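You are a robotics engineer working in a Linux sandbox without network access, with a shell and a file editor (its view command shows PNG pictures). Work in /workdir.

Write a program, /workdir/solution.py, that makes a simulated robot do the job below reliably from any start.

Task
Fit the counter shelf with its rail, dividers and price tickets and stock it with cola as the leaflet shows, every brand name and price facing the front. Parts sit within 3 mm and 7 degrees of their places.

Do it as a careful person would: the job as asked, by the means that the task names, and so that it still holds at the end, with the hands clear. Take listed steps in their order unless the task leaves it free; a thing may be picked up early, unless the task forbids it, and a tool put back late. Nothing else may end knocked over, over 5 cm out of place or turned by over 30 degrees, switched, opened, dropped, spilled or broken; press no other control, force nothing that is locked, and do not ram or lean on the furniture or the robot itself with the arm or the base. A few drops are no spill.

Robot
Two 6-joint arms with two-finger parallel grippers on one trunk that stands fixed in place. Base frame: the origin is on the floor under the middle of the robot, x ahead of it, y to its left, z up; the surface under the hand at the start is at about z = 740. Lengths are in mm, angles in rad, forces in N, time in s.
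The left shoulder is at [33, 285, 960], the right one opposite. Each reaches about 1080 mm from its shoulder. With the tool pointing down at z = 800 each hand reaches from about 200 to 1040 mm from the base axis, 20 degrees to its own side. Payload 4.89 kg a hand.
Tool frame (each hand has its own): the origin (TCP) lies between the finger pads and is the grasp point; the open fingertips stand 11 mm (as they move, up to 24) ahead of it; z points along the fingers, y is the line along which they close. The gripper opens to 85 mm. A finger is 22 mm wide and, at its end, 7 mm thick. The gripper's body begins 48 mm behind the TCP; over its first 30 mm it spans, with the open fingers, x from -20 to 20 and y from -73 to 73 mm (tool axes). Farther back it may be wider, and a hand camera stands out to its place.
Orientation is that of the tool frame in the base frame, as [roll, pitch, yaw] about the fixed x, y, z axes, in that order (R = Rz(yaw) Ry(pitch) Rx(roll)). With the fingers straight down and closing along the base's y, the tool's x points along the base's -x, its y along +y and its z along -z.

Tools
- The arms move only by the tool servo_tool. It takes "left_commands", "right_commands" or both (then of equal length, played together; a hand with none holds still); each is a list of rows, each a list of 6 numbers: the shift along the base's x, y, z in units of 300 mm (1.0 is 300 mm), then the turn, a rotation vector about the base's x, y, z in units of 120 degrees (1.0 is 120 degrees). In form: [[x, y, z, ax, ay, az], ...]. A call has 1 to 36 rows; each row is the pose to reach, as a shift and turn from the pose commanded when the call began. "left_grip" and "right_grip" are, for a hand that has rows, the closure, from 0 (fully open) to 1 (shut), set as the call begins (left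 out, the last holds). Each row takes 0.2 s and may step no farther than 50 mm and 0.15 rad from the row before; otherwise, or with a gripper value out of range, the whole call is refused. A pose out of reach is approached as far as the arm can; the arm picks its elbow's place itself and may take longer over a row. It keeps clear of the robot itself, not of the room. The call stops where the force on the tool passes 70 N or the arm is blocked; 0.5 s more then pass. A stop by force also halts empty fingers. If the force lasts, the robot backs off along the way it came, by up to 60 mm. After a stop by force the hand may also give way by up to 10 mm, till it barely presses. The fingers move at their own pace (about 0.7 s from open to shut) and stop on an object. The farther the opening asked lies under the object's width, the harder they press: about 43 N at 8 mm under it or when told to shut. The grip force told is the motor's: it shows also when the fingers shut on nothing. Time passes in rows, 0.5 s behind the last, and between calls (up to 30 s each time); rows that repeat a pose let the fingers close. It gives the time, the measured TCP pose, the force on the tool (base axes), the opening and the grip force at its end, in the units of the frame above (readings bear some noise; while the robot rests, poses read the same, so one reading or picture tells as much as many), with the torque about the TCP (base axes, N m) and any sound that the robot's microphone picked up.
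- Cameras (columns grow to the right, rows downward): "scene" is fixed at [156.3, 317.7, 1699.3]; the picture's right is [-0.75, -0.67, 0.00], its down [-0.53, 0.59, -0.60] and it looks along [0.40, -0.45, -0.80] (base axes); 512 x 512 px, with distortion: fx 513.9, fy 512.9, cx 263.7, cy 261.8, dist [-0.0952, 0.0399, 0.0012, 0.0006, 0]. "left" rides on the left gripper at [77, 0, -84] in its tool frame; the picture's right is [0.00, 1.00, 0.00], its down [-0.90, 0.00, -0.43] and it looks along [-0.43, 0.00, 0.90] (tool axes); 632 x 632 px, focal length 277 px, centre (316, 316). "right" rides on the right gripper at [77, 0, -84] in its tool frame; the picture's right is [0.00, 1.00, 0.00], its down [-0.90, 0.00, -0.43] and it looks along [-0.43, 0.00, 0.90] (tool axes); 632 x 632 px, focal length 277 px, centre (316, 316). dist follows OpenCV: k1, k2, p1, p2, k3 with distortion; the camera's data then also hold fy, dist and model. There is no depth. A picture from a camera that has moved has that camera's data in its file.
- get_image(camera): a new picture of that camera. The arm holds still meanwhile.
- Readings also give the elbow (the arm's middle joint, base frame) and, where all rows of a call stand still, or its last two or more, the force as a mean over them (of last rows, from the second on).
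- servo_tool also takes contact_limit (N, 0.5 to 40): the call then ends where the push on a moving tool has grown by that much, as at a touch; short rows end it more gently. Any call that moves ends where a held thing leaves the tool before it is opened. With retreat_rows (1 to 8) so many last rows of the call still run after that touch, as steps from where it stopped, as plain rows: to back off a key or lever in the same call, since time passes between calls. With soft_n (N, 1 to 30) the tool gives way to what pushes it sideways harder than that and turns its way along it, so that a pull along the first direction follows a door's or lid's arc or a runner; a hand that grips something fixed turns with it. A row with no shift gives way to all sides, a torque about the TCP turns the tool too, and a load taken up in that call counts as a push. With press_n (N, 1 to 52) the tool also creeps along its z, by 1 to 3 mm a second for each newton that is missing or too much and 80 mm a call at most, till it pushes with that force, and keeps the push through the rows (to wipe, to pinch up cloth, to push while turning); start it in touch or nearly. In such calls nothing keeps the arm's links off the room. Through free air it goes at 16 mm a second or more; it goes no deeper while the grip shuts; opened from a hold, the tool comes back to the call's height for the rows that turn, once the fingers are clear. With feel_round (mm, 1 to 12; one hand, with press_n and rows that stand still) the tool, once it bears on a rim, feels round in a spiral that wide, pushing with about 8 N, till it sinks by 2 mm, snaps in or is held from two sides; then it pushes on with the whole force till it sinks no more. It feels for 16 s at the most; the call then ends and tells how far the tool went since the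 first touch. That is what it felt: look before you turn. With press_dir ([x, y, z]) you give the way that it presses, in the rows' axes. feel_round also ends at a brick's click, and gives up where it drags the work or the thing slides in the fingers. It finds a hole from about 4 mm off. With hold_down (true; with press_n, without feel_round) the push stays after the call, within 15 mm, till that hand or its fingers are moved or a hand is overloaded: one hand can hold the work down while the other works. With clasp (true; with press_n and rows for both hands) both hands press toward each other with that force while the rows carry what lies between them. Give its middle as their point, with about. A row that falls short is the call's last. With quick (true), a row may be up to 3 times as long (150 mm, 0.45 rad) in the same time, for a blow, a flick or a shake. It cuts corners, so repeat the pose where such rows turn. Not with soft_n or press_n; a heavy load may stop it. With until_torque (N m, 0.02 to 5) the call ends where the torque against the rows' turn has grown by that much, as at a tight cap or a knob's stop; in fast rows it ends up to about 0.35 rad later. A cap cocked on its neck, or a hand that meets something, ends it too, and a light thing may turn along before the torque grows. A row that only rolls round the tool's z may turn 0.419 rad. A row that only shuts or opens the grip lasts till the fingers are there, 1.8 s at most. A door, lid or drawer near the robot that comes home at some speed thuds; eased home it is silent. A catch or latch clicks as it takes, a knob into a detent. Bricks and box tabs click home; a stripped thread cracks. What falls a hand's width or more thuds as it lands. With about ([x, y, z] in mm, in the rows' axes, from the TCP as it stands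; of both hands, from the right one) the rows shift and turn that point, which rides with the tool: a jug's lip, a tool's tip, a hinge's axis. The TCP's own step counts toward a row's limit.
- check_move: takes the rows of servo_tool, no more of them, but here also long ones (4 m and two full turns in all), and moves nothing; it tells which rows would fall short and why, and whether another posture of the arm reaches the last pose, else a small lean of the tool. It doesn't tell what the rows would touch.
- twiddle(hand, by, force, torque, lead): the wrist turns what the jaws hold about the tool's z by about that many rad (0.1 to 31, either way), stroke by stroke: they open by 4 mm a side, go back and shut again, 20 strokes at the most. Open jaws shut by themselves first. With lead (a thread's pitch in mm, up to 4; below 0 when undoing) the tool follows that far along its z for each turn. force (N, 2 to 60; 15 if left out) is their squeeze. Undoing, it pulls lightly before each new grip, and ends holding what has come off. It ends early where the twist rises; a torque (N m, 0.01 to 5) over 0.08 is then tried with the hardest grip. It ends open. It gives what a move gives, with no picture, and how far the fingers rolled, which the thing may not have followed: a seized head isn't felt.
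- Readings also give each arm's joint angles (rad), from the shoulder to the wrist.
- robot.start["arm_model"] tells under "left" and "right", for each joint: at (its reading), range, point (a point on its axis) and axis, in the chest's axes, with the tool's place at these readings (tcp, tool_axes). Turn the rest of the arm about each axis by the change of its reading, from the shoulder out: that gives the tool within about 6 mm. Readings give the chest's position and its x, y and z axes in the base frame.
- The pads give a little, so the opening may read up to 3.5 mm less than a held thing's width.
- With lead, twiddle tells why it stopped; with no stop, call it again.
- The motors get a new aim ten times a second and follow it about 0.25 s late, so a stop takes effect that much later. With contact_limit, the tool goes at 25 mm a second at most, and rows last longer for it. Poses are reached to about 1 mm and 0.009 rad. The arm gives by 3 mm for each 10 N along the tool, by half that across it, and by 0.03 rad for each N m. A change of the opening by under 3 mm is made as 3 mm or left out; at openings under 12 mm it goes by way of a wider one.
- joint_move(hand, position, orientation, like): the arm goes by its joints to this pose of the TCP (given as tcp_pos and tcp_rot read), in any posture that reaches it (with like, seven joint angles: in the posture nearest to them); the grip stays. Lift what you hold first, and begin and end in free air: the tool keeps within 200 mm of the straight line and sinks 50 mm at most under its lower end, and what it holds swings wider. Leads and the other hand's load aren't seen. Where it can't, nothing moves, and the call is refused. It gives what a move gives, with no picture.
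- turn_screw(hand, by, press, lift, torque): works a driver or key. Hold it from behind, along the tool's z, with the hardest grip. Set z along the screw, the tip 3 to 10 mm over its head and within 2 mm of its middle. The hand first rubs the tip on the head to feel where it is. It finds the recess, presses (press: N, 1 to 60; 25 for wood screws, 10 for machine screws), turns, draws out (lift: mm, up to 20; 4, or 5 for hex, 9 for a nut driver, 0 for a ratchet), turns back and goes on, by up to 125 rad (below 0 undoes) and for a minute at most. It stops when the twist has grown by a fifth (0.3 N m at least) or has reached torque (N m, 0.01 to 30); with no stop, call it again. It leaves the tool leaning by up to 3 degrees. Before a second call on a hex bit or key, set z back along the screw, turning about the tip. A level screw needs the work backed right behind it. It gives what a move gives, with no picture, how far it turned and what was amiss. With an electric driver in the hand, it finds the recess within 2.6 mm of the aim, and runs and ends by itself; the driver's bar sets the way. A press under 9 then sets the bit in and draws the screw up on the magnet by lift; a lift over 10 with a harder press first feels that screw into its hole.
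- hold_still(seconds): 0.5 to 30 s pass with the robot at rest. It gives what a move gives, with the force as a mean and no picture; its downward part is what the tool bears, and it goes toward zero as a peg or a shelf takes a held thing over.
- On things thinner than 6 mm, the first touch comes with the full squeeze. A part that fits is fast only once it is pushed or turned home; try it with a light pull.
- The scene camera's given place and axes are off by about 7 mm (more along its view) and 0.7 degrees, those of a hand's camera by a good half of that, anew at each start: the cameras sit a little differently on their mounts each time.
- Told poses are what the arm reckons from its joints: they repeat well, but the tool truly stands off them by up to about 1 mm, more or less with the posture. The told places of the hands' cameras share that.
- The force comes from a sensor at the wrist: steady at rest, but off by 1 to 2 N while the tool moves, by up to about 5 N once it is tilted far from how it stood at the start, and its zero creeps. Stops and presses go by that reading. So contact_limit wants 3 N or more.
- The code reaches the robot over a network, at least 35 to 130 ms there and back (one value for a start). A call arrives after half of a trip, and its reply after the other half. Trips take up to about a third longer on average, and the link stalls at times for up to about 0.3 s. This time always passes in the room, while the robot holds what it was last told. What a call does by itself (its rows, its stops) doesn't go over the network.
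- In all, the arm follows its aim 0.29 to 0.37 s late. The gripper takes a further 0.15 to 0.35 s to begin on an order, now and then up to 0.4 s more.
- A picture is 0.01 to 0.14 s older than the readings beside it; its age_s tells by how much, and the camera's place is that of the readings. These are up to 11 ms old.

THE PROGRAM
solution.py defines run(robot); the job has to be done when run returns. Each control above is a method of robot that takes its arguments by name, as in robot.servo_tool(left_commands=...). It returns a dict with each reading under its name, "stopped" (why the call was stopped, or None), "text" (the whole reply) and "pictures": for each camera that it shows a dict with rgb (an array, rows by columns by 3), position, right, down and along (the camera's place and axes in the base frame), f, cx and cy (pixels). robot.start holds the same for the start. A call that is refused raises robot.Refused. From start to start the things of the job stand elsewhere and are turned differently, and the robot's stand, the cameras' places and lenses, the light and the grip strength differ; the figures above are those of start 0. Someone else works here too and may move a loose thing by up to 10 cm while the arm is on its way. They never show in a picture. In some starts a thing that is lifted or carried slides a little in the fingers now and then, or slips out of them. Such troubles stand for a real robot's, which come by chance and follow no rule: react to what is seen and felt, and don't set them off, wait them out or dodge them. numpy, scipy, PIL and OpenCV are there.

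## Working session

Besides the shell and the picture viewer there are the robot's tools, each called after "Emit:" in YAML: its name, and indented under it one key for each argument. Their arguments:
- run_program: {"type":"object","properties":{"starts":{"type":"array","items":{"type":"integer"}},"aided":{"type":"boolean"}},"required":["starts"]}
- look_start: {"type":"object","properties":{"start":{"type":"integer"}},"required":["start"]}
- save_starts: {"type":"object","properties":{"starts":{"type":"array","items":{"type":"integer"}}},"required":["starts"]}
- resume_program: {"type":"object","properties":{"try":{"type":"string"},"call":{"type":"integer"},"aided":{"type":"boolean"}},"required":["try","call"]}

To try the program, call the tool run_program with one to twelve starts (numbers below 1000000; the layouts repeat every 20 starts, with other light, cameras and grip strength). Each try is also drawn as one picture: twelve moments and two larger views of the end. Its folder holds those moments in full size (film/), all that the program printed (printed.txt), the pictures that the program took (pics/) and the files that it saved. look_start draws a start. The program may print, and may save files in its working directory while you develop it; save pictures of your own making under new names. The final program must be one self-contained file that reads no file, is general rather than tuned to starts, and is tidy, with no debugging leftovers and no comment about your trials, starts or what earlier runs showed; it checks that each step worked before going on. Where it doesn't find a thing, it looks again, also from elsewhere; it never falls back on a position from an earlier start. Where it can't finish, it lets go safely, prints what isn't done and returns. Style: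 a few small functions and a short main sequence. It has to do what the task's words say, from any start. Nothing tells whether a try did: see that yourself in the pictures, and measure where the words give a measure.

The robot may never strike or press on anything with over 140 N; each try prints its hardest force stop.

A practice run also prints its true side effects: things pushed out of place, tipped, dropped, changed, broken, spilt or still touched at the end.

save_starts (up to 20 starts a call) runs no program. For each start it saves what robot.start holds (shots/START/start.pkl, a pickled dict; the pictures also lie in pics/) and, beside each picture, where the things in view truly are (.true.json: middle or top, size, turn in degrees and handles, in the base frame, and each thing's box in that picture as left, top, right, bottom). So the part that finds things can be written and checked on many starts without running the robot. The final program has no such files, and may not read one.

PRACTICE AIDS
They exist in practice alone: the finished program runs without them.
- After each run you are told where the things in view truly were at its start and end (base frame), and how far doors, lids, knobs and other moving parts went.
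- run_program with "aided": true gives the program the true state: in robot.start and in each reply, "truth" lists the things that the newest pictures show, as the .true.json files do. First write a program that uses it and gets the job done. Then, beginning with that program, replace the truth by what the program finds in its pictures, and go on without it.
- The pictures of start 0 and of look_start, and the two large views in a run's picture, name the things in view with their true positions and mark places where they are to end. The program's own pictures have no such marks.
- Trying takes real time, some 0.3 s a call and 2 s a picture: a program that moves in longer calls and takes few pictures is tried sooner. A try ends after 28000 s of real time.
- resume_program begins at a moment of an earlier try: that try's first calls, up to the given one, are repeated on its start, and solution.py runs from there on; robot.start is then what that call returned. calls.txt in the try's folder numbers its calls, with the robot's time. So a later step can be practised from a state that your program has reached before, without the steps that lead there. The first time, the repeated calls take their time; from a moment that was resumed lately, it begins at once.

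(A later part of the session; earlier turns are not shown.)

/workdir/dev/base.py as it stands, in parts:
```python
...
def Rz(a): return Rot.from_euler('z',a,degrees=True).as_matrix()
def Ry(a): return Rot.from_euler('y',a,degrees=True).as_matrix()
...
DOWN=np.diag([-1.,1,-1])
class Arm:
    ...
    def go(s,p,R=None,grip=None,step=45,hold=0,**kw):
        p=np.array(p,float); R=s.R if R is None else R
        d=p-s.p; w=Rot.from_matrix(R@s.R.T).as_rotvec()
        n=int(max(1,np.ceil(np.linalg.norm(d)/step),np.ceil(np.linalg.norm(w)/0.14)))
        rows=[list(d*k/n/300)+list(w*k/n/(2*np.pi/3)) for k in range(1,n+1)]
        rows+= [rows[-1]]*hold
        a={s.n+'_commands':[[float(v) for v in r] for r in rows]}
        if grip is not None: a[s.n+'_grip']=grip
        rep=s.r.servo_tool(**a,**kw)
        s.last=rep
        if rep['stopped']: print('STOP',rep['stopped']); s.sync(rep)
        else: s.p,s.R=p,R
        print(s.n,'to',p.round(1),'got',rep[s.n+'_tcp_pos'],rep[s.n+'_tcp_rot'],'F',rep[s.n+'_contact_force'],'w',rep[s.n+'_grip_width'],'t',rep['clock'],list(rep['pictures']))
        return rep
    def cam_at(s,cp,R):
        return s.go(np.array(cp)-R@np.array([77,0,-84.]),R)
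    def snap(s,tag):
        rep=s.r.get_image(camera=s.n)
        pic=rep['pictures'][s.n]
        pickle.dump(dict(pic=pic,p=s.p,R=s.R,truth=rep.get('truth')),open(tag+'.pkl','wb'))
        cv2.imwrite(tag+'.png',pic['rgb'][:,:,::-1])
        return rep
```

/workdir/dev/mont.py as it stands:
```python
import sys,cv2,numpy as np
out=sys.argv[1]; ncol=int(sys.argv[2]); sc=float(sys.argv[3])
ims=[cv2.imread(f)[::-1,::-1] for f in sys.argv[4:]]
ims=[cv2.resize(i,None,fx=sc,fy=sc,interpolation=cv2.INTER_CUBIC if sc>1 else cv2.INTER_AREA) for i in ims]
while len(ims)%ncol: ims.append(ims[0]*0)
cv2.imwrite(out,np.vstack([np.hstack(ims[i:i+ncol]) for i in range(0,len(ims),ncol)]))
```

View /workdir/pics/a.png

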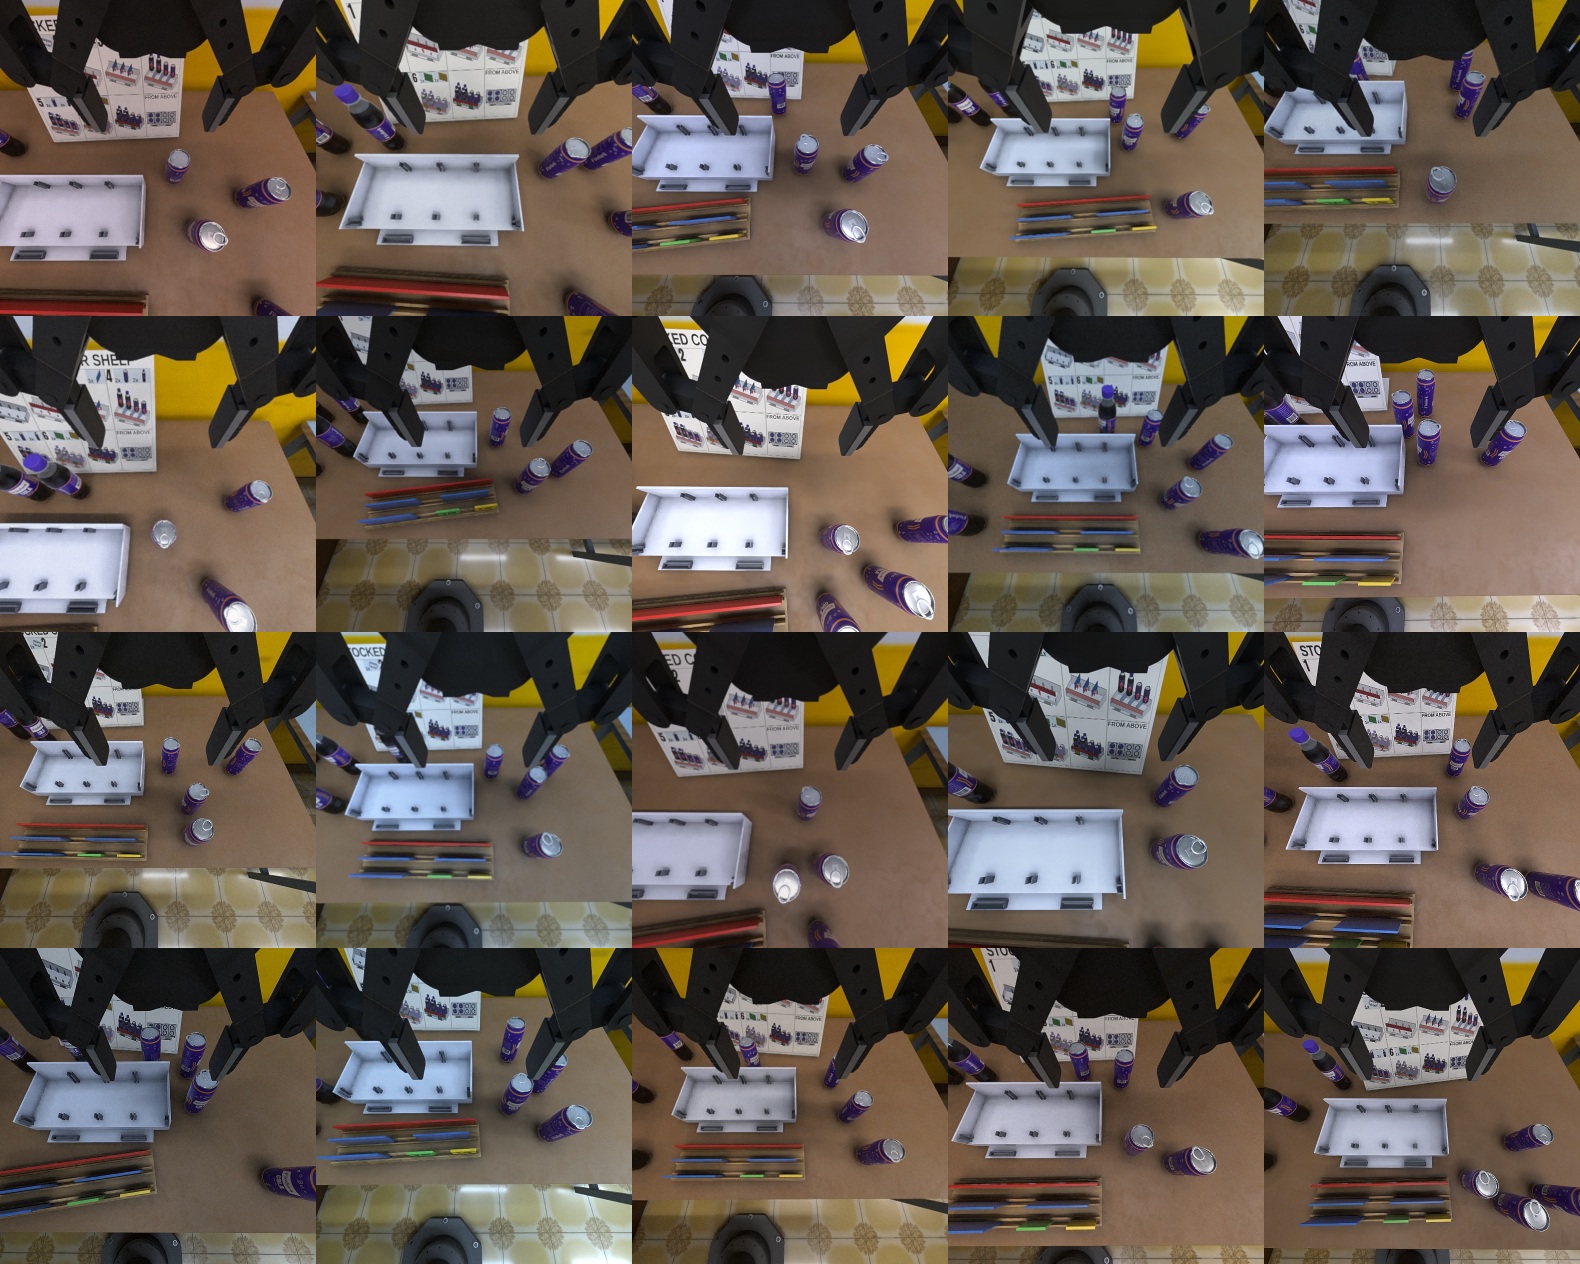

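Emit:
run_program:
  starts: [0]
  aided: true

```text
start 0: the program ran to its end; ended at 65 s after 56 calls; force stops 0; side effects: none; picture: runs/004_start0/film.png
truly, at the start (base frame, mm): front rail middle [469.0, -161.0, 770.0], turned -91.0 degrees; shelf divider middle [435.0, -68.0, 778.0], turned -91.0 degrees; shelf divider middle [432.0, -252.0, 778.0], turned -91.0 degrees; shelf divider middle [399.0, -59.0, 778.0], turned -91.0 degrees; yellow price ticket middle [395.0, -299.0, 773.0], turned -91.0 degrees; green price ticket middle [396.0, -204.0, 773.0], turned -91.0 degrees; small cola bottle middle [830.0, 90.0, 838.0], turned -47.0 degrees; small cola bottle middle [653.0, 291.0, 838.0], turned -5.0 degrees; small cola bottle middle [662.0, 147.0, 838.0], turned 72.0 degrees; small cola bottle middle [555.0, 102.0, 838.0], turned 8.0 degrees; slim cola can middle [596.0, -453.0, 807.0], turned 164.0 degrees; slim cola can middle [677.0, -598.0, 807.0], turned -122.0 degrees; slim cola can middle [742.0, -407.0, 807.0], turned 18.0 degrees; slim cola can middle [447.0, -584.0, 807.0], turned -39.0 degrees; counter shelf middle [627.0, -150.0, 790.0], turned -90.0 degrees; leaflet middle [971.0, -217.0, 873.0], turned -87.0 degrees
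truly, at the end (base frame, mm): front rail middle [469.0, -161.0, 770.0], turned -91.0 degrees; shelf divider middle [435.0, -68.0, 778.0], turned -91.0 degrees; shelf divider middle [432.0, -252.0, 778.0], turned -91.0 degrees; shelf divider middle [399.0, -59.0, 778.0], turned -91.0 degrees; yellow price ticket middle [395.0, -299.0, 773.0], turned -91.0 degrees; green price ticket middle [396.0, -204.0, 773.0], turned -91.0 degrees; small cola bottle middle [830.0, 90.0, 838.0], turned -47.0 degrees; small cola bottle middle [653.0, 291.0, 838.0], turned -5.0 degrees; small cola bottle middle [662.0, 147.0, 838.0], turned 72.0 degrees; small cola bottle middle [555.0, 102.0, 838.0], turned 8.0 degrees; slim cola can middle [596.0, -453.0, 807.0], turned 164.0 degrees; slim cola can middle [677.0, -598.0, 807.0], turned -122.0 degrees; slim cola can middle [742.0, -407.0, 807.0], turned 18.0 degrees; slim cola can middle [447.0, -584.0, 807.0], turned -39.0 degrees; counter shelf middle [627.0, -150.0, 790.0], turned -90.0 degrees; leaflet middle [971.0, -217.0, 873.0], turned -87.0 degrees
100.7, 958.7] [-3.141, -0.26, 1.049] F [-0.4, 0.1, 0.4] w 84.7 t 20.1 []
right to [ 680.9 -130.4  958.9] got [680.8, -131.5, 958.9] [3.14, -0.26, 0.349] F [0.2, 0.3, 0.2] w 84.7 t 22.0 []
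right to [627.  -92.6 958.9] got [626.8, -93.3, 958.8] [-3.141, -0.26, 1.571] F [0.5, -0.4, 0.4] w 84.7 t 24.7 []
right to [ 569.6 -150.   958.9] got [569.7, -150.5, 958.9] [-3.14, -0.262, -3.141] F [0.3, 0.2, -0.6] w 84.7 t 28.0 []
right to [ 586.4 -190.6  958.9] got [586.4, -191.5, 958.9] [3.141, -0.262, -2.358] F [0.7, -0.1, -0.4] w 84.7 t 30.1 []
right to [ 627.  -207.4  958.9] got [626.8, -207.8, 958.8] [3.138, -0.263, -1.567] F [1.2, -0.3, -0.8] w 84.7 t 32.2 []
right to [ 676.7 -178.7  958.9] got [676.8, -179.4, 958.9] [-3.14, -0.262, -0.525] F [0.4, -0.6, 0.5] w 84.7 t 34.7 []
right to [ 620. -150. 1000.] got [619.8, -149.8, 1000.2] [3.141, 0.002, -1.576] F [1.0, 0.0, -0.3] w 84.7 t 37.2 []
right to [ 590. -150.  880.] got [589.5, -151.2, 880.1] [3.14, 0.002, -1.574] F [-0.1, -0.6, 0.1] w 84.7 t 38.5 []
right to [590. -30. 880.] got [589.3, -30.4, 880.1] [3.14, -0.002, -1.574] F [-0.2, 0.0, -0.5] w 84.7 t 40.0 []
right to [ 680. -150.  890.] got [680.4, -151.0, 890.4] [3.14, 0.003, -1.573] F [0.5, -0.7, 0.1] w 84.7 t 41.7 []
right to [ 560. -230.  860.] got [559.5, -231.0, 860.1] [-3.14, 0.004, -1.574] F [0.6, 0.2, 0.4] w 84.7 t 43.4 []
right to [ 600. -150.  880.] got [600.2, -150.8, 879.7] [-3.138, -0.002, 3.14] F [0.9, -0.5, -0.6] w 84.7 t 46.7 []
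right to [ 590. -150.  880.] got [589.8, -151.1, 880.2] [-3.14, 0.002, 1.567] F [0.6, 0.0, 0.5] w 84.7 t 50.0 []
right to [ 590. -250.  880.] got [589.6, -250.7, 880.1] [-3.14, -0.002, 1.569] F [0.0, 0.3, -0.5] w 84.7 t 51.5 []
right to [ 680. -200.  890.] got [679.7, -200.4, 890.3] [-3.136, 0.004, 1.569] F [0.3, -0.6, -0.1] w 84.7 t 53.0 []
right to [ 560. -100.  860.] got [560.0, -100.5, 860.0] [3.141, 0.003, 1.569] F [0.6, -0.3, -0.1] w 84.7 t 54.7 []
right to [ 600. -150.  950.] got [599.7, -150.3, 950.3] [3.136, 0.0, 3.138] F [0.4, -0.8, -0.5] w 84.7 t 58.0 []
right to [ 588.7 -240.   825.8] got [588.7, -240.6, 825.7] [3.138, 0.522, 3.136] F [0.5, 0.0, 0.3] w 84.7 t 59.5 []
right to [ 588.7 -150.   825.8] got [588.4, -150.3, 826.1] [-3.14, 0.52, 3.136] F [-0.2, -0.1, 0.8] w 84.7 t 60.8 []
right to [588.7 -70.  825.8] got [588.3, -70.1, 826.0] [-3.14, 0.524, 3.14] F [-0.7, -0.2, -0.1] w 84.7 t 62.2 []
right to [ 700. -200. 1100.] got [699.7, -200.6, 1100.3] [3.141, 0.0, -3.14] F [0.4, -0.3, -1.0] w 84.7 t 64.7 []
```

```bash
cd /workdir; sed -i "s/        print(s.n,'to',/        log(s.n,'to',/" dev/base.py; sed -i "s/^DOWN=/def log(*a): print(*a,file=open('log.txt','a'))\nDOWN=/" dev/base.py
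cat >> dev/base.py <<'EOF'
def look(A,cp,tgt,yaw_hint=None,off=0):
    cp=np.array(cp,float); d=np.array(tgt,float)-cp; d/=np.linalg.norm(d)
    yaw=np.degrees(np.arctan2(d[1],d[0])) if yaw_hint is None else yaw_hint
    h=Rz(-yaw)@d
    ang=np.degrees(np.arctan2(h[0],-h[2]))
    return A.cam_at(cp,Rz(yaw)@Ry(25.5-ang-off)@DOWN)
EOF
cat dev/base.py > solution.py; cat >> solution.py <<'EOF'
def run(robot):
    L=Arm(robot,'left'); R=Arm(robot,'right')
    L.go([400,450,1150])
    R.go([650,-200,1050])
    # leaflet (912,-61,-94): face runs from (-96,740) to (38,1005) in its own x
    c=np.array([912,-61,0.]); Y=Rz(-4)
    def face(u,v,d):
        return c+Y@np.array([-96+0.452*v-0.892*d,u,740+0.892*v+0.452*d])
    Rm=Y@Ry(-55)@DOWN
    R.cam_at(face(-150,70,200),Rm); R.snap('lf0')
    for i,(u,v,d) in enumerate([(-150,70,125),(-150,65,112),(-50,65,115),(50,65,115),(150,65,115),(150,190,115),(50,190,115),(-50,190,115),(-150,190,115)]):
        R.cam_at(face(u,v,d),Rm); R.snap(f'lf{i+1}')
    R.go([650,-250,1050]);R.go([600,-450,1050],DOWN)
    for i,a in enumerate([0,40,80,120,160,-40,-80,-120,-160]):
        if a==-40: R.go(R.p,Rz(60)@DOWN)
        t=np.array([577,-539,820.])
        look(R,t+Rz(a)@[-120,0,130],t,off=12); R.snap(f'can{i}')
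    R.go([600,-450,1100],Rz(-60)@DOWN);R.go([450,-450,1100],DOWN)
    L.go([600,330,1100])
    for i,a in enumerate([0,40,80,120,160,-40,-80,-120,-160]):
        if a==-40: L.go(L.p,Rz(60)@DOWN)
        t=np.array([710,292,830.])
        look(L,t+Rz(a)@[-150,0,180],t,off=8); L.snap(f'bot{i}')
EOF
```

```text
(no output)
```

Emit:
run_program:
  starts: [7]
  aided: true

```text
start 7: the program ran to its end; ended at 73 s after 65 calls; force stops 0; side effects: none; picture: runs/005_start7/film.png
truly, at the start (base frame, mm): front rail middle [428.0, -45.0, 770.0], turned -85.0 degrees; shelf divider middle [385.0, 44.0, 778.0], turned -85.0 degrees; shelf divider middle [400.0, -140.0, 778.0], turned -85.0 degrees; shelf divider middle [348.0, 49.0, 778.0], turned -85.0 degrees; yellow price ticket middle [368.0, -191.0, 773.0], turned -85.0 degrees; green price ticket middle [360.0, -96.0, 773.0], turned -85.0 degrees; small cola bottle middle [592.0, 184.0, 838.0], turned -164.0 degrees; small cola bottle middle [710.0, 292.0, 838.0], turned 73.0 degrees; small cola bottle middle [416.0, 186.0, 838.0], turned 164.0 degrees; small cola bottle middle [407.0, 286.0, 838.0], turned -106.0 degrees; slim cola can middle [558.0, -333.0, 807.0], turned 82.0 degrees; slim cola can middle [577.0, -539.0, 807.0], turned 97.0 degrees; slim cola can middle [475.0, -429.0, 807.0], turned 112.0 degrees; slim cola can middle [422.0, -314.0, 807.0], turned 138.0 degrees; counter shelf middle [577.0, -50.0, 790.0], turned -90.0 degrees; leaflet middle [912.0, -61.0, 873.0], turned -94.0 degrees
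truly, at the end (base frame, mm): front rail middle [428.0, -45.0, 770.0], turned -85.0 degrees; shelf divider middle [385.0, 44.0, 778.0], turned -85.0 degrees; shelf divider middle [400.0, -140.0, 778.0], turned -85.0 degrees; shelf divider middle [348.0, 49.0, 778.0], turned -85.0 degrees; yellow price ticket middle [368.0, -191.0, 773.0], turned -85.0 degrees; green price ticket middle [360.0, -96.0, 773.0], turned -85.0 degrees; small cola bottle middle [592.0, 184.0, 838.0], turned -164.0 degrees; small cola bottle middle [710.0, 292.0, 838.0], turned 73.0 degrees; small cola bottle middle [416.0, 186.0, 838.0], turned 164.0 degrees; small cola bottle middle [407.0, 286.0, 838.0], turned -106.0 degrees; slim cola can middle [558.0, -333.0, 807.0], turned 81.0 degrees; slim cola can middle [577.0, -539.0, 807.0], turned 97.0 degrees; slim cola can middle [475.0, -429.0, 807.0], turned 112.0 degrees; slim cola can middle [422.0, -314.0, 807.0], turned 138.0 degrees; leaflet middle [912.0, -61.0, 873.0], turned -94.0 degrees; counter shelf middle [577.0, -50.0, 790.0], turned -90.0 degrees
STOP stopped in row 1 (right hand): the arm was blocked (forearm on something outside); the commanded pose is now the measured one
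```

```bash
cd /workdir; d=runs/005_start7; head -24 $d/log.txt | cut -c1-150; python3 dev/mont.py pics/a.png 3 0.8 $d/lf[1-9].png;  python3 dev/mont.py pics/b.png 1 2 $d/lf2.png
```

```text
left to [ 400.  450. 1150.] got [400.2, 449.2, 1149.9] [-3.14, 0.004, 3.142] F [0.5, -0.2, -0.1] w 85.3 t 2.1 []
right to [ 650. -200. 1050.] got [650.4, -200.0, 1050.0] [3.141, -0.002, 3.142] F [-0.6, -0.3, 0.2] w 85.3 t 3.1 []
right to [ 772.1 -201.6  907.7] got [771.8, -201.8, 907.8] [-3.14, 0.956, 3.074] F [-1.6, -0.7, 2.0] w 85.3 t 5.2 []
right to [ 838.8 -206.2  873.8] got [839.4, -205.7, 879.1] [-3.141, 0.966, 3.07] F [-2.3, -0.9, 1.2] w 85.3 t 6.3 []
right to [ 848.1 -206.9  863.5] got [853.0, -204.5, 894.2] [3.135, 0.983, 3.065] F [-1.7, -1.0, 1.7] w 85.3 t 8.2 []
right to [ 852.4 -107.   864.9] got [852.6, -106.7, 865.0] [-3.136, 0.962, 3.075] F [-1.2, -1.1, 2.0] w 85.3 t 9.8 []
right to [859.4  -7.2 864.9] got [858.8, -6.8, 864.4] [-3.135, 0.962, 3.077] F [-1.9, -2.3, 2.1] w 85.3 t 11.1 []
right to [866.4  92.6 864.9] got [866.3, 92.8, 864.7] [-3.137, 0.96, 3.075] F [-1.8, -0.6, 1.9] w 85.3 t 12.5 []
right to [922.7  88.6 976.4] got [922.5, 89.0, 975.6] [-3.137, 0.958, 3.075] F [-2.1, -0.2, 0.4] w 85.3 t 13.8 []
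right to [915.8 -11.1 976.4] got [916.0, -11.5, 976.1] [-3.14, 0.964, 3.075] F [-1.8, -0.7, 1.8] w 85.3 t 15.2 []
right to [ 908.8 -110.9  976.4] got [908.9, -111.3, 976.6] [-3.14, 0.964, 3.075] F [-1.6, -1.5, 1.4] w 85.3 t 16.5 []
right to [ 901.8 -210.7  976.4] got [901.9, -210.6, 976.5] [-3.14, 0.964, 3.075] F [-1.7, -0.6, 0.9] w 85.3 t 17.9 []
right to [ 650. -250. 1050.] got [649.8, -250.2, 1049.3] [-3.14, 0.965, 3.075] F [-1.6, -0.9, 1.3] w 85.3 t 19.9 []
right to [ 600. -450. 1050.] got [599.6, -450.1, 1050.4] [-3.142, -0.002, -3.14] F [-0.4, 0.4, 0.0] w 85.3 t 22.1 []
right to [ 565.2 -539.   914.3] got [564.9, -539.3, 914.4] [3.136, 0.509, 3.136] F [-1.0, -0.5, 1.6] w 85.3 t 23.6 []
right to [ 568.  -546.6  914.3] got [567.8, -546.4, 914.2] [-3.141, 0.515, -2.445] F [-0.9, 0.1, 0.8] w 85.3 t 25.3 []
right to [ 575.  -550.6  914.3] got [574.7, -550.8, 914.2] [-3.138, 0.512, -1.745] F [0.4, 0.8, 0.0] w 85.3 t 27.1 []
right to [ 582.9 -549.2  914.3] got [583.1, -549.1, 914.1] [-3.137, 0.51, -1.044] F [0.0, 1.4, -0.2] w 85.3 t 28.9 []
right to [ 588.1 -543.   914.3] got [587.3, -544.5, 914.4] [3.137, 0.508, -0.59] F [-0.9, 1.5, -1.0] w 85.3 t 30.4 []
right to [ 588.1 -543.   914.3] got [587.1, -544.3, 914.4] [-3.03, 0.012, -2.305] F [-0.2, -0.3, 0.3] w 85.3 t 34.0 []
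right to [ 568.  -531.4  914.3] got [566.7, -532.9, 914.2] [3.132, 0.506, 2.196] F [-1.2, -1.0, 0.5] w 85.3 t 37.2 []
right to [ 575.  -527.4  914.3] got [573.9, -528.2, 914.2] [3.131, 0.51, 1.498] F [-1.1, -0.8, 0.9] w 85.3 t 39.0 []
right to [ 582.9 -528.8  914.3] got [582.1, -530.1, 914.4] [3.14, 0.508, 0.805] F [-0.5, -0.4, -0.6] w 85.3 t 40.8 []
right to [ 588.1 -535.   914.3] got [586.6, -536.2, 914.4] [3.129, 0.506, 0.105] F [0.1, 0.4, -0.4] w 85.3 t 42.5 []
```

View /workdir/pics/a.png

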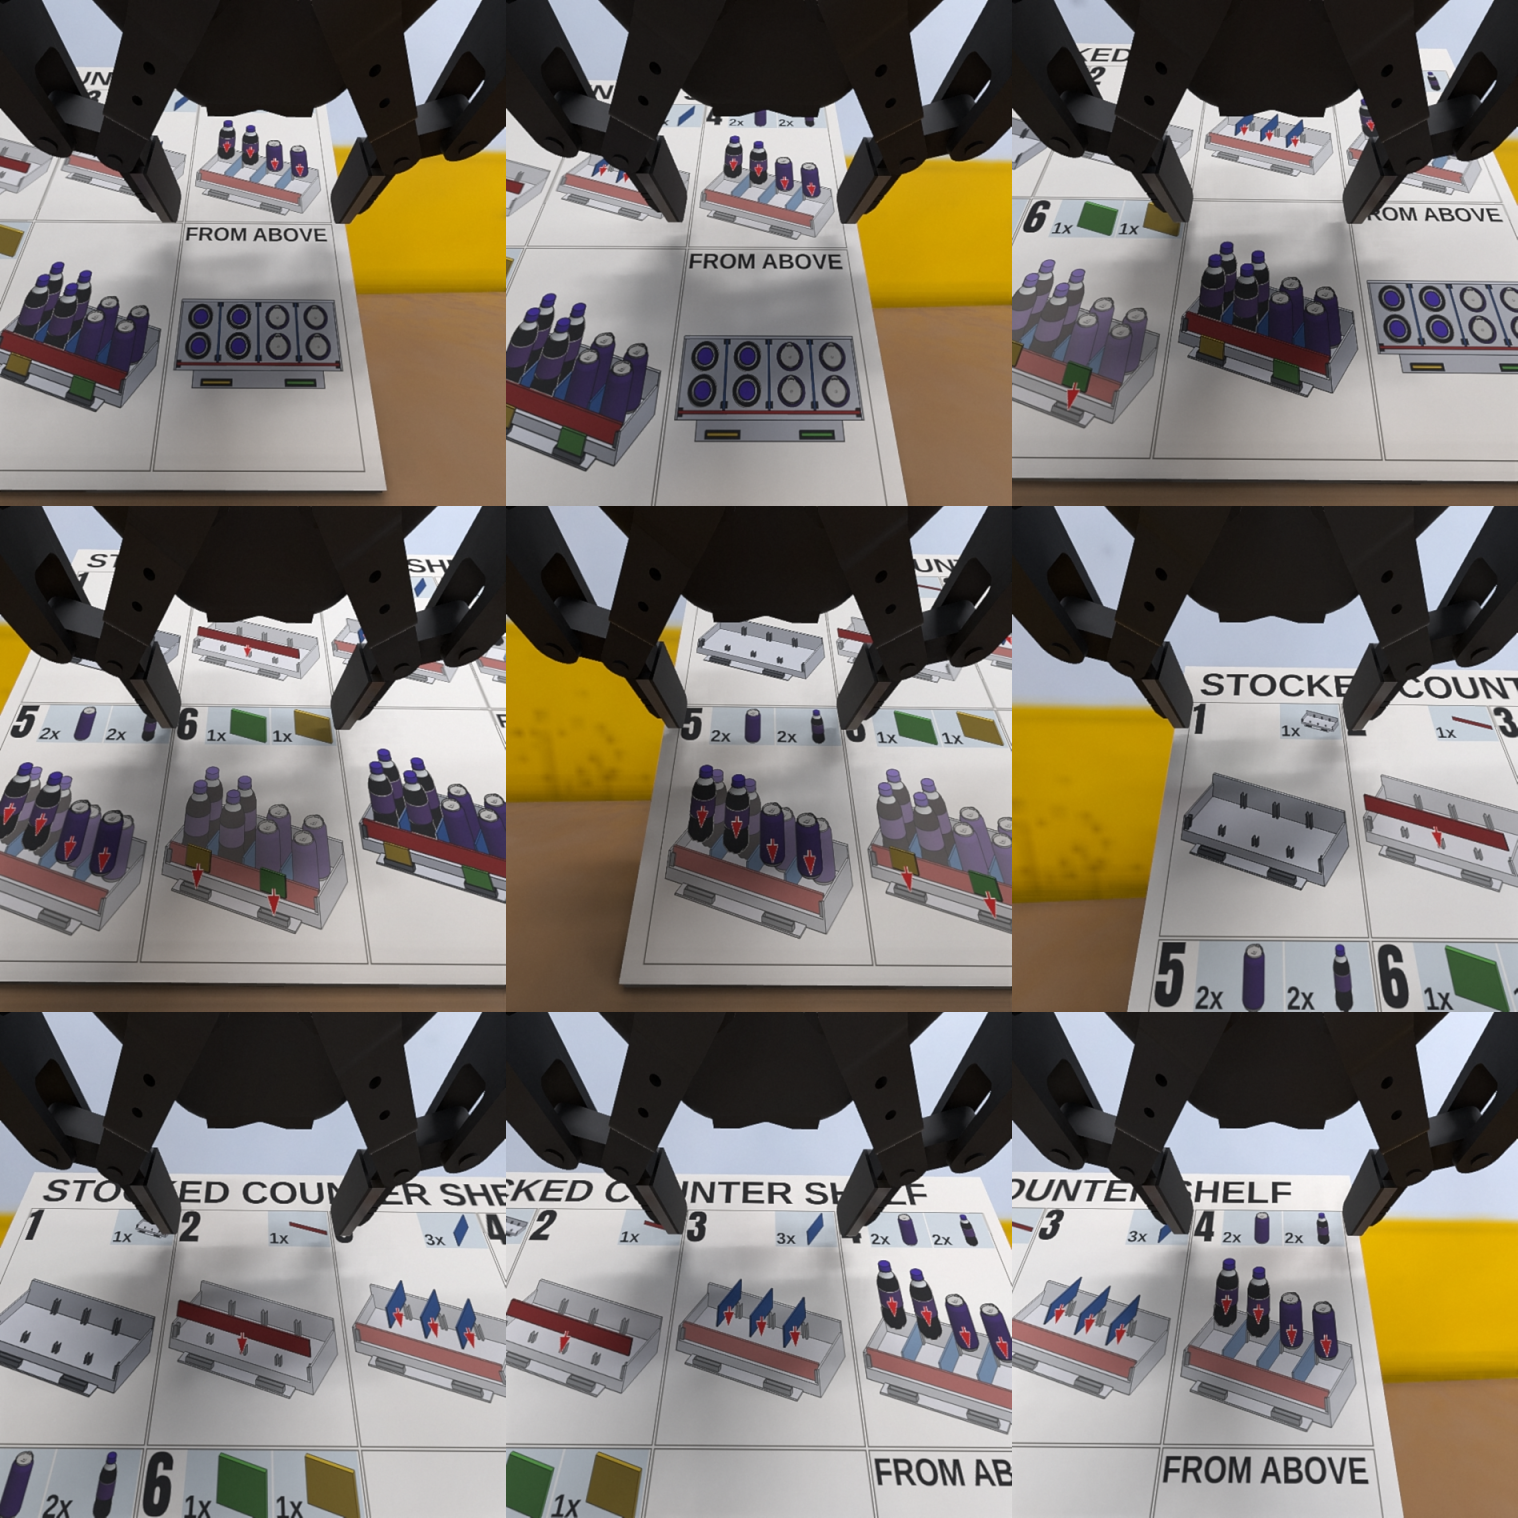

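```bash
cd /workdir; cat > dev/u.py <<'EOF'
import numpy as np, cv2, pickle
from scipy.spatial.transform import Rotation as Rot
def Rz(a): return Rot.from_euler('z',a,degrees=True).as_matrix()
def load(f):
    d=pickle.load(open(f,'rb')); p=d['pic']
    d['C']=np.array(p['position'],float); M=np.array([p['right'],p['down'],p['along']]).T
    u,_,vt=np.linalg.svd(M); d['M']=u@vt; d['rgb']=p['rgb']; return d
def proj(d,X):
    q=(X-d['C'])@d['M']; return q[...,:2]/q[...,2:]*277.2+316
def sample(d,X):
    uv=proj(d,X).astype(np.float32)
    return cv2.remap(d['rgb'],uv[...,0]-0.5,uv[...,1]-0.5,cv2.INTER_CUBIC)
EOF
python3 -c "
import sys; sys.path.insert(0,'dev')
from u import *
c=np.array([912,-61,0.]); Y=Rz(-4)
outs=[]
for n in (2,1):
    d=load(f'runs/005_start7/lf{n}.pkl')
    u,v=np.meshgrid(np.arange(-100,-210,-1/14),np.arange(100,40,-1/14))
    X=c+np.stack([-96+0.452*v,u,740+0.892*v],-1)@Y.T
    outs.append(sample(d,X))
cv2.imwrite('pics/a.png',cv2.convertScaleAbs(outs[0][:,:,::-1],alpha=1.5))
cv2.imwrite('pics/plan1.png',outs[1][:,:,::-1]);cv2.imwrite('pics/plan2.png',outs[0][:,:,::-1])
"
```

```text
(no output)
```

View /workdir/pics/a.png

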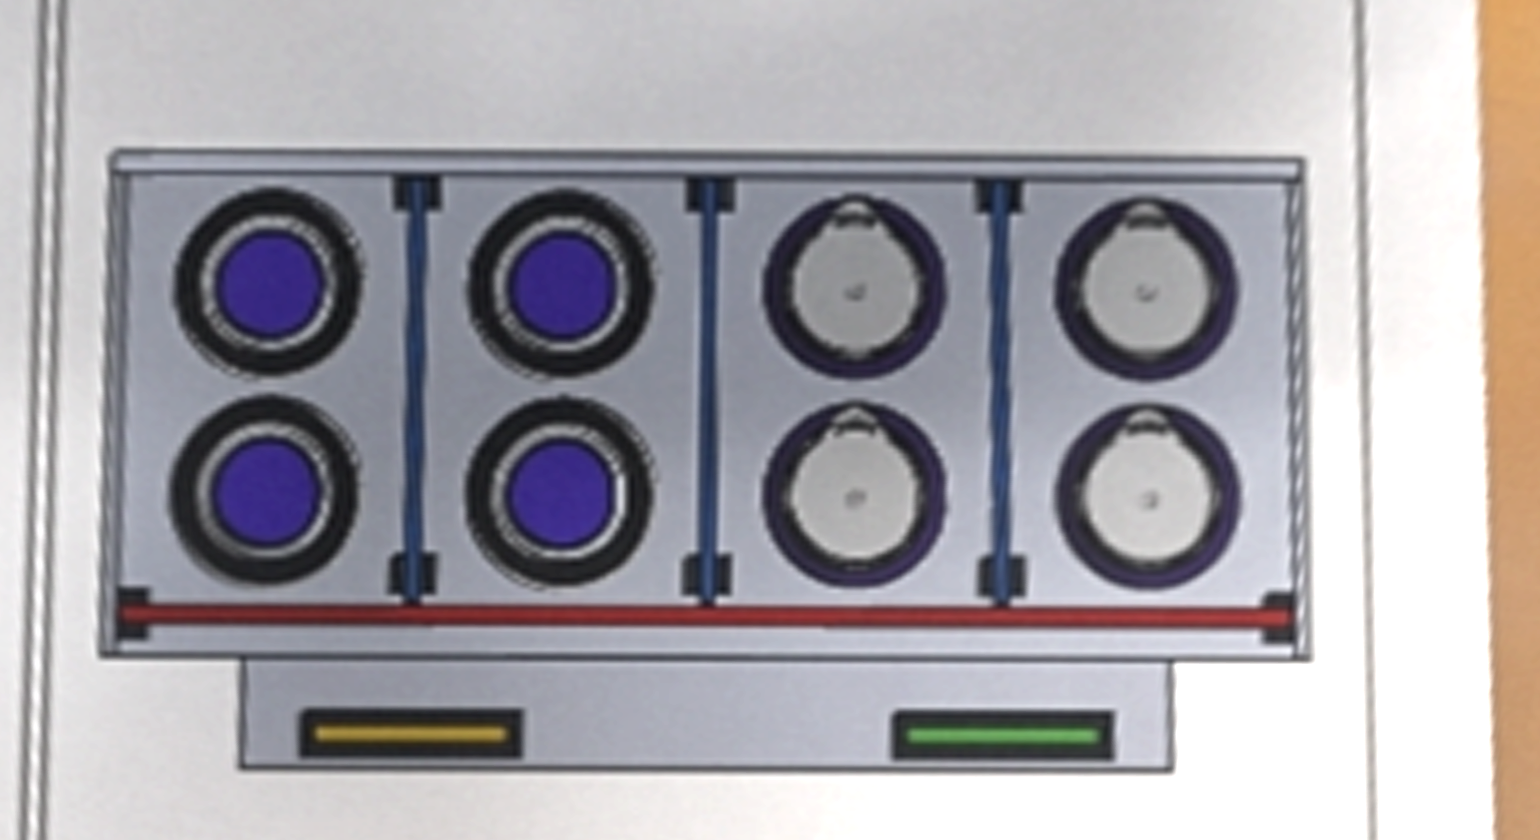

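```bash
cd /workdir; d=runs/005_start7; python3 dev/mont.py pics/a.png 3 0.7 $d/can[0-2].png $d/can4.png $d/can7.png $d/bot[0246].png
python3 -c "
import sys; sys.path.insert(0,'dev')
from u import *
rows=[]
for nm,c,yaw,r,z0,z1 in [('can',(577,-539),97,26.5,740,880),('bot',(710,292),73,27.5,780,880)]:
    a,z=np.meshgrid(np.arange(-180,180,0.25),np.arange(z1,z0,-1/3))
    th=np.radians(a+yaw-90)
    X=np.stack([c[0]+r*np.cos(th),c[1]+r*np.sin(th),z],-1)
    acc=0;W=0
    for i in range(9):
        d=load(f'runs/005_start7/{nm}{i}.pkl')
        v=d['C'][:2]-c; w=np.clip(np.cos(th-np.arctan2(v[1],v[0])),0,1)**100+1e-30
        acc=acc+sample(d,X)*w[...,None];W=W+w[...,None]
    rows.append((acc/W).astype(np.uint8))
cv2.imwrite('pics/b.png',np.vstack(rows)[:,:,::-1])
"
```

```text
(no output)
```

View /workdir/pics/a.png

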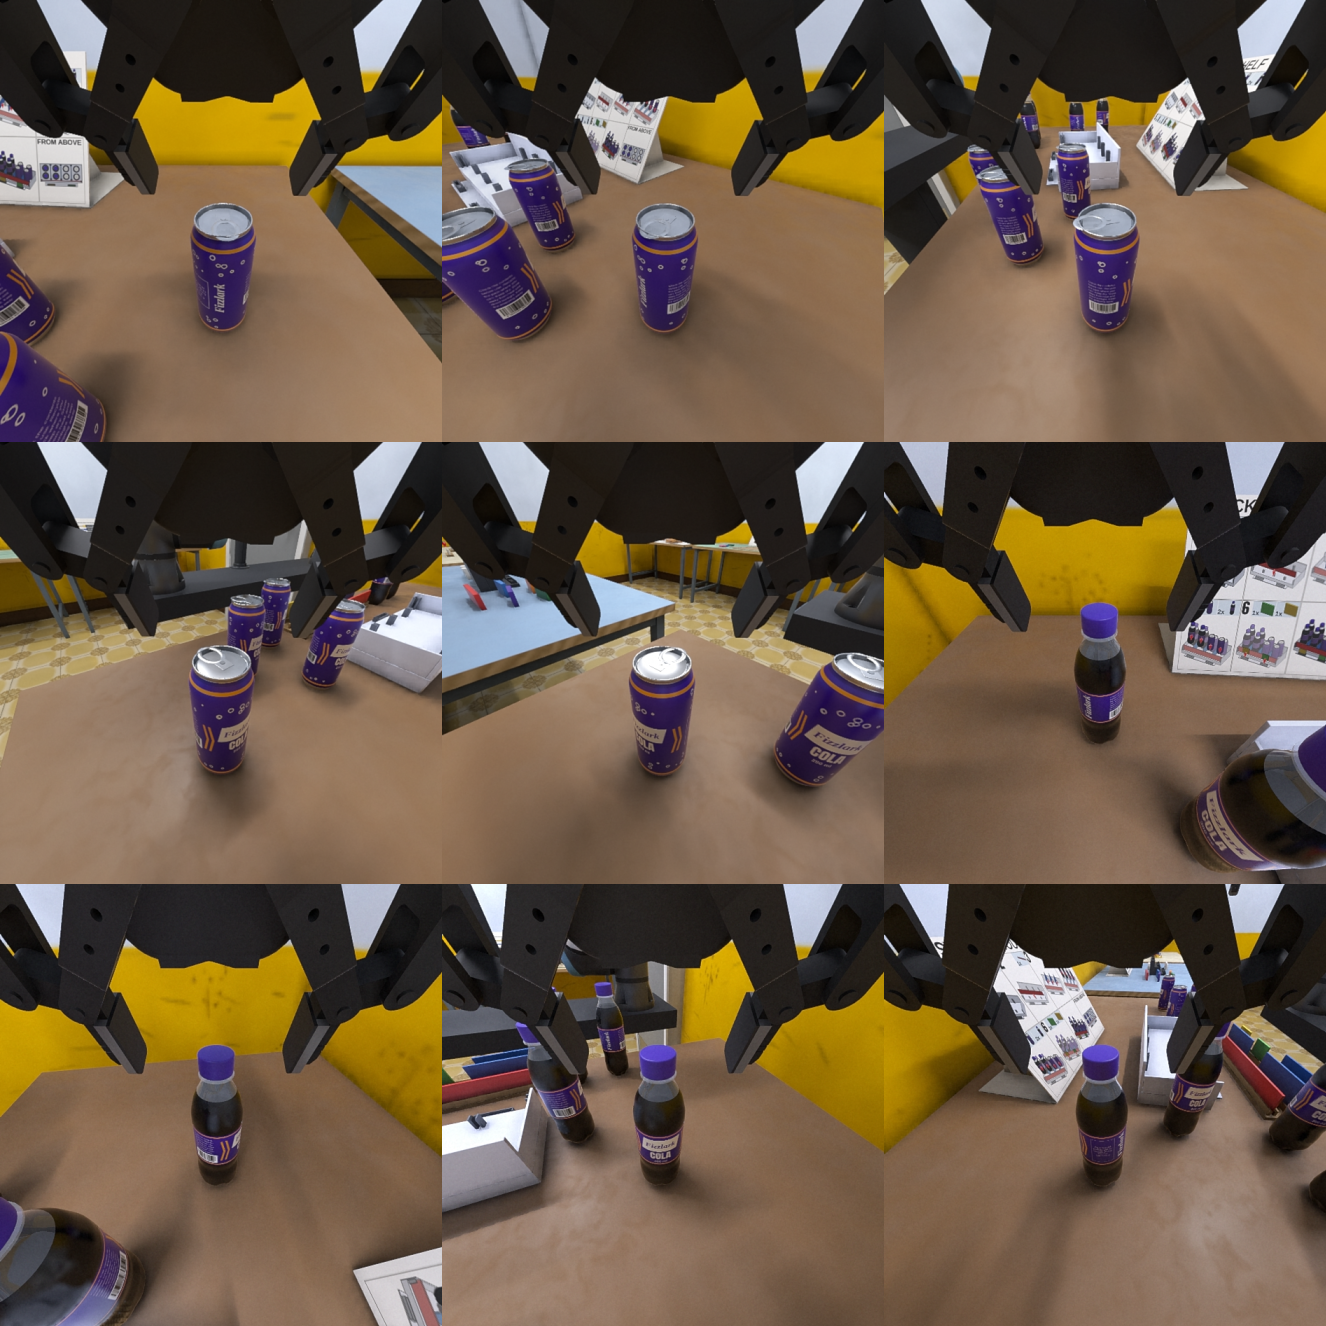

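View /workdir/pics/b.png

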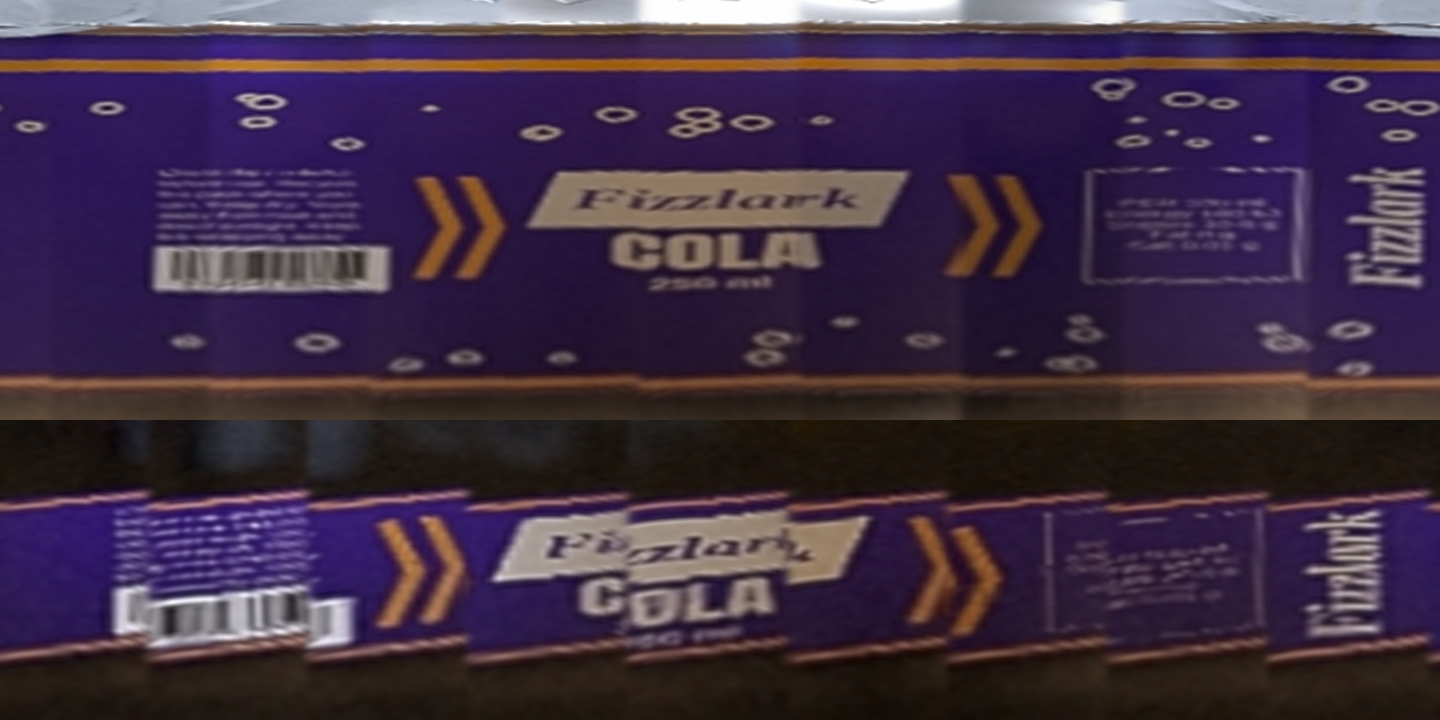

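```bash
cd /workdir; d=runs/004_start0; python3 -c "
import sys; sys.path.insert(0,'dev')
from u import *
def crop(n,X,half,S=400):
    d=load(f'runs/004_start0/{n}.pkl'); X=np.array(X,float)
    v=X-d['C']; v/=np.linalg.norm(v); r=np.cross(v,[0,0,1]); r/=np.linalg.norm(r); dn=np.cross(v,r)
    a,b=np.meshgrid(np.linspace(-half,half,S),np.linspace(-half,half,S))
    im=sample(d,X+a[...,None]*r+b[...,None]*dn)
    im=(255*(im/255.)**0.7).astype(np.uint8)
    cv2.putText(im,n,(5,15),0,0.5,(255,255,0)); return im
ims=[crop('fr0',(596,-236,780),22),crop('fr0',(582,-316,790),35),crop('fr0',(705,-236,790),35),crop('fr0',(548,-236,750),40),
crop('sh10',(582,18,790),35),crop('sh15',(582,-316,790),35),crop('sh12',(548,-236,750),40),crop('sh12',(596,-236,780),25),
crop('sh11',(705,-150,790),35),crop('sh17',(596,-64,780),25),crop('sh17',(548,-64,750),40),crop('sh17',(582,18,790),35)]
cv2.imwrite('pics/a.png',np.vstack([np.hstack(ims[i:i+4]) for i in range(0,12,4)])[:,:,::-1])
"
```

```text
(no output)
```

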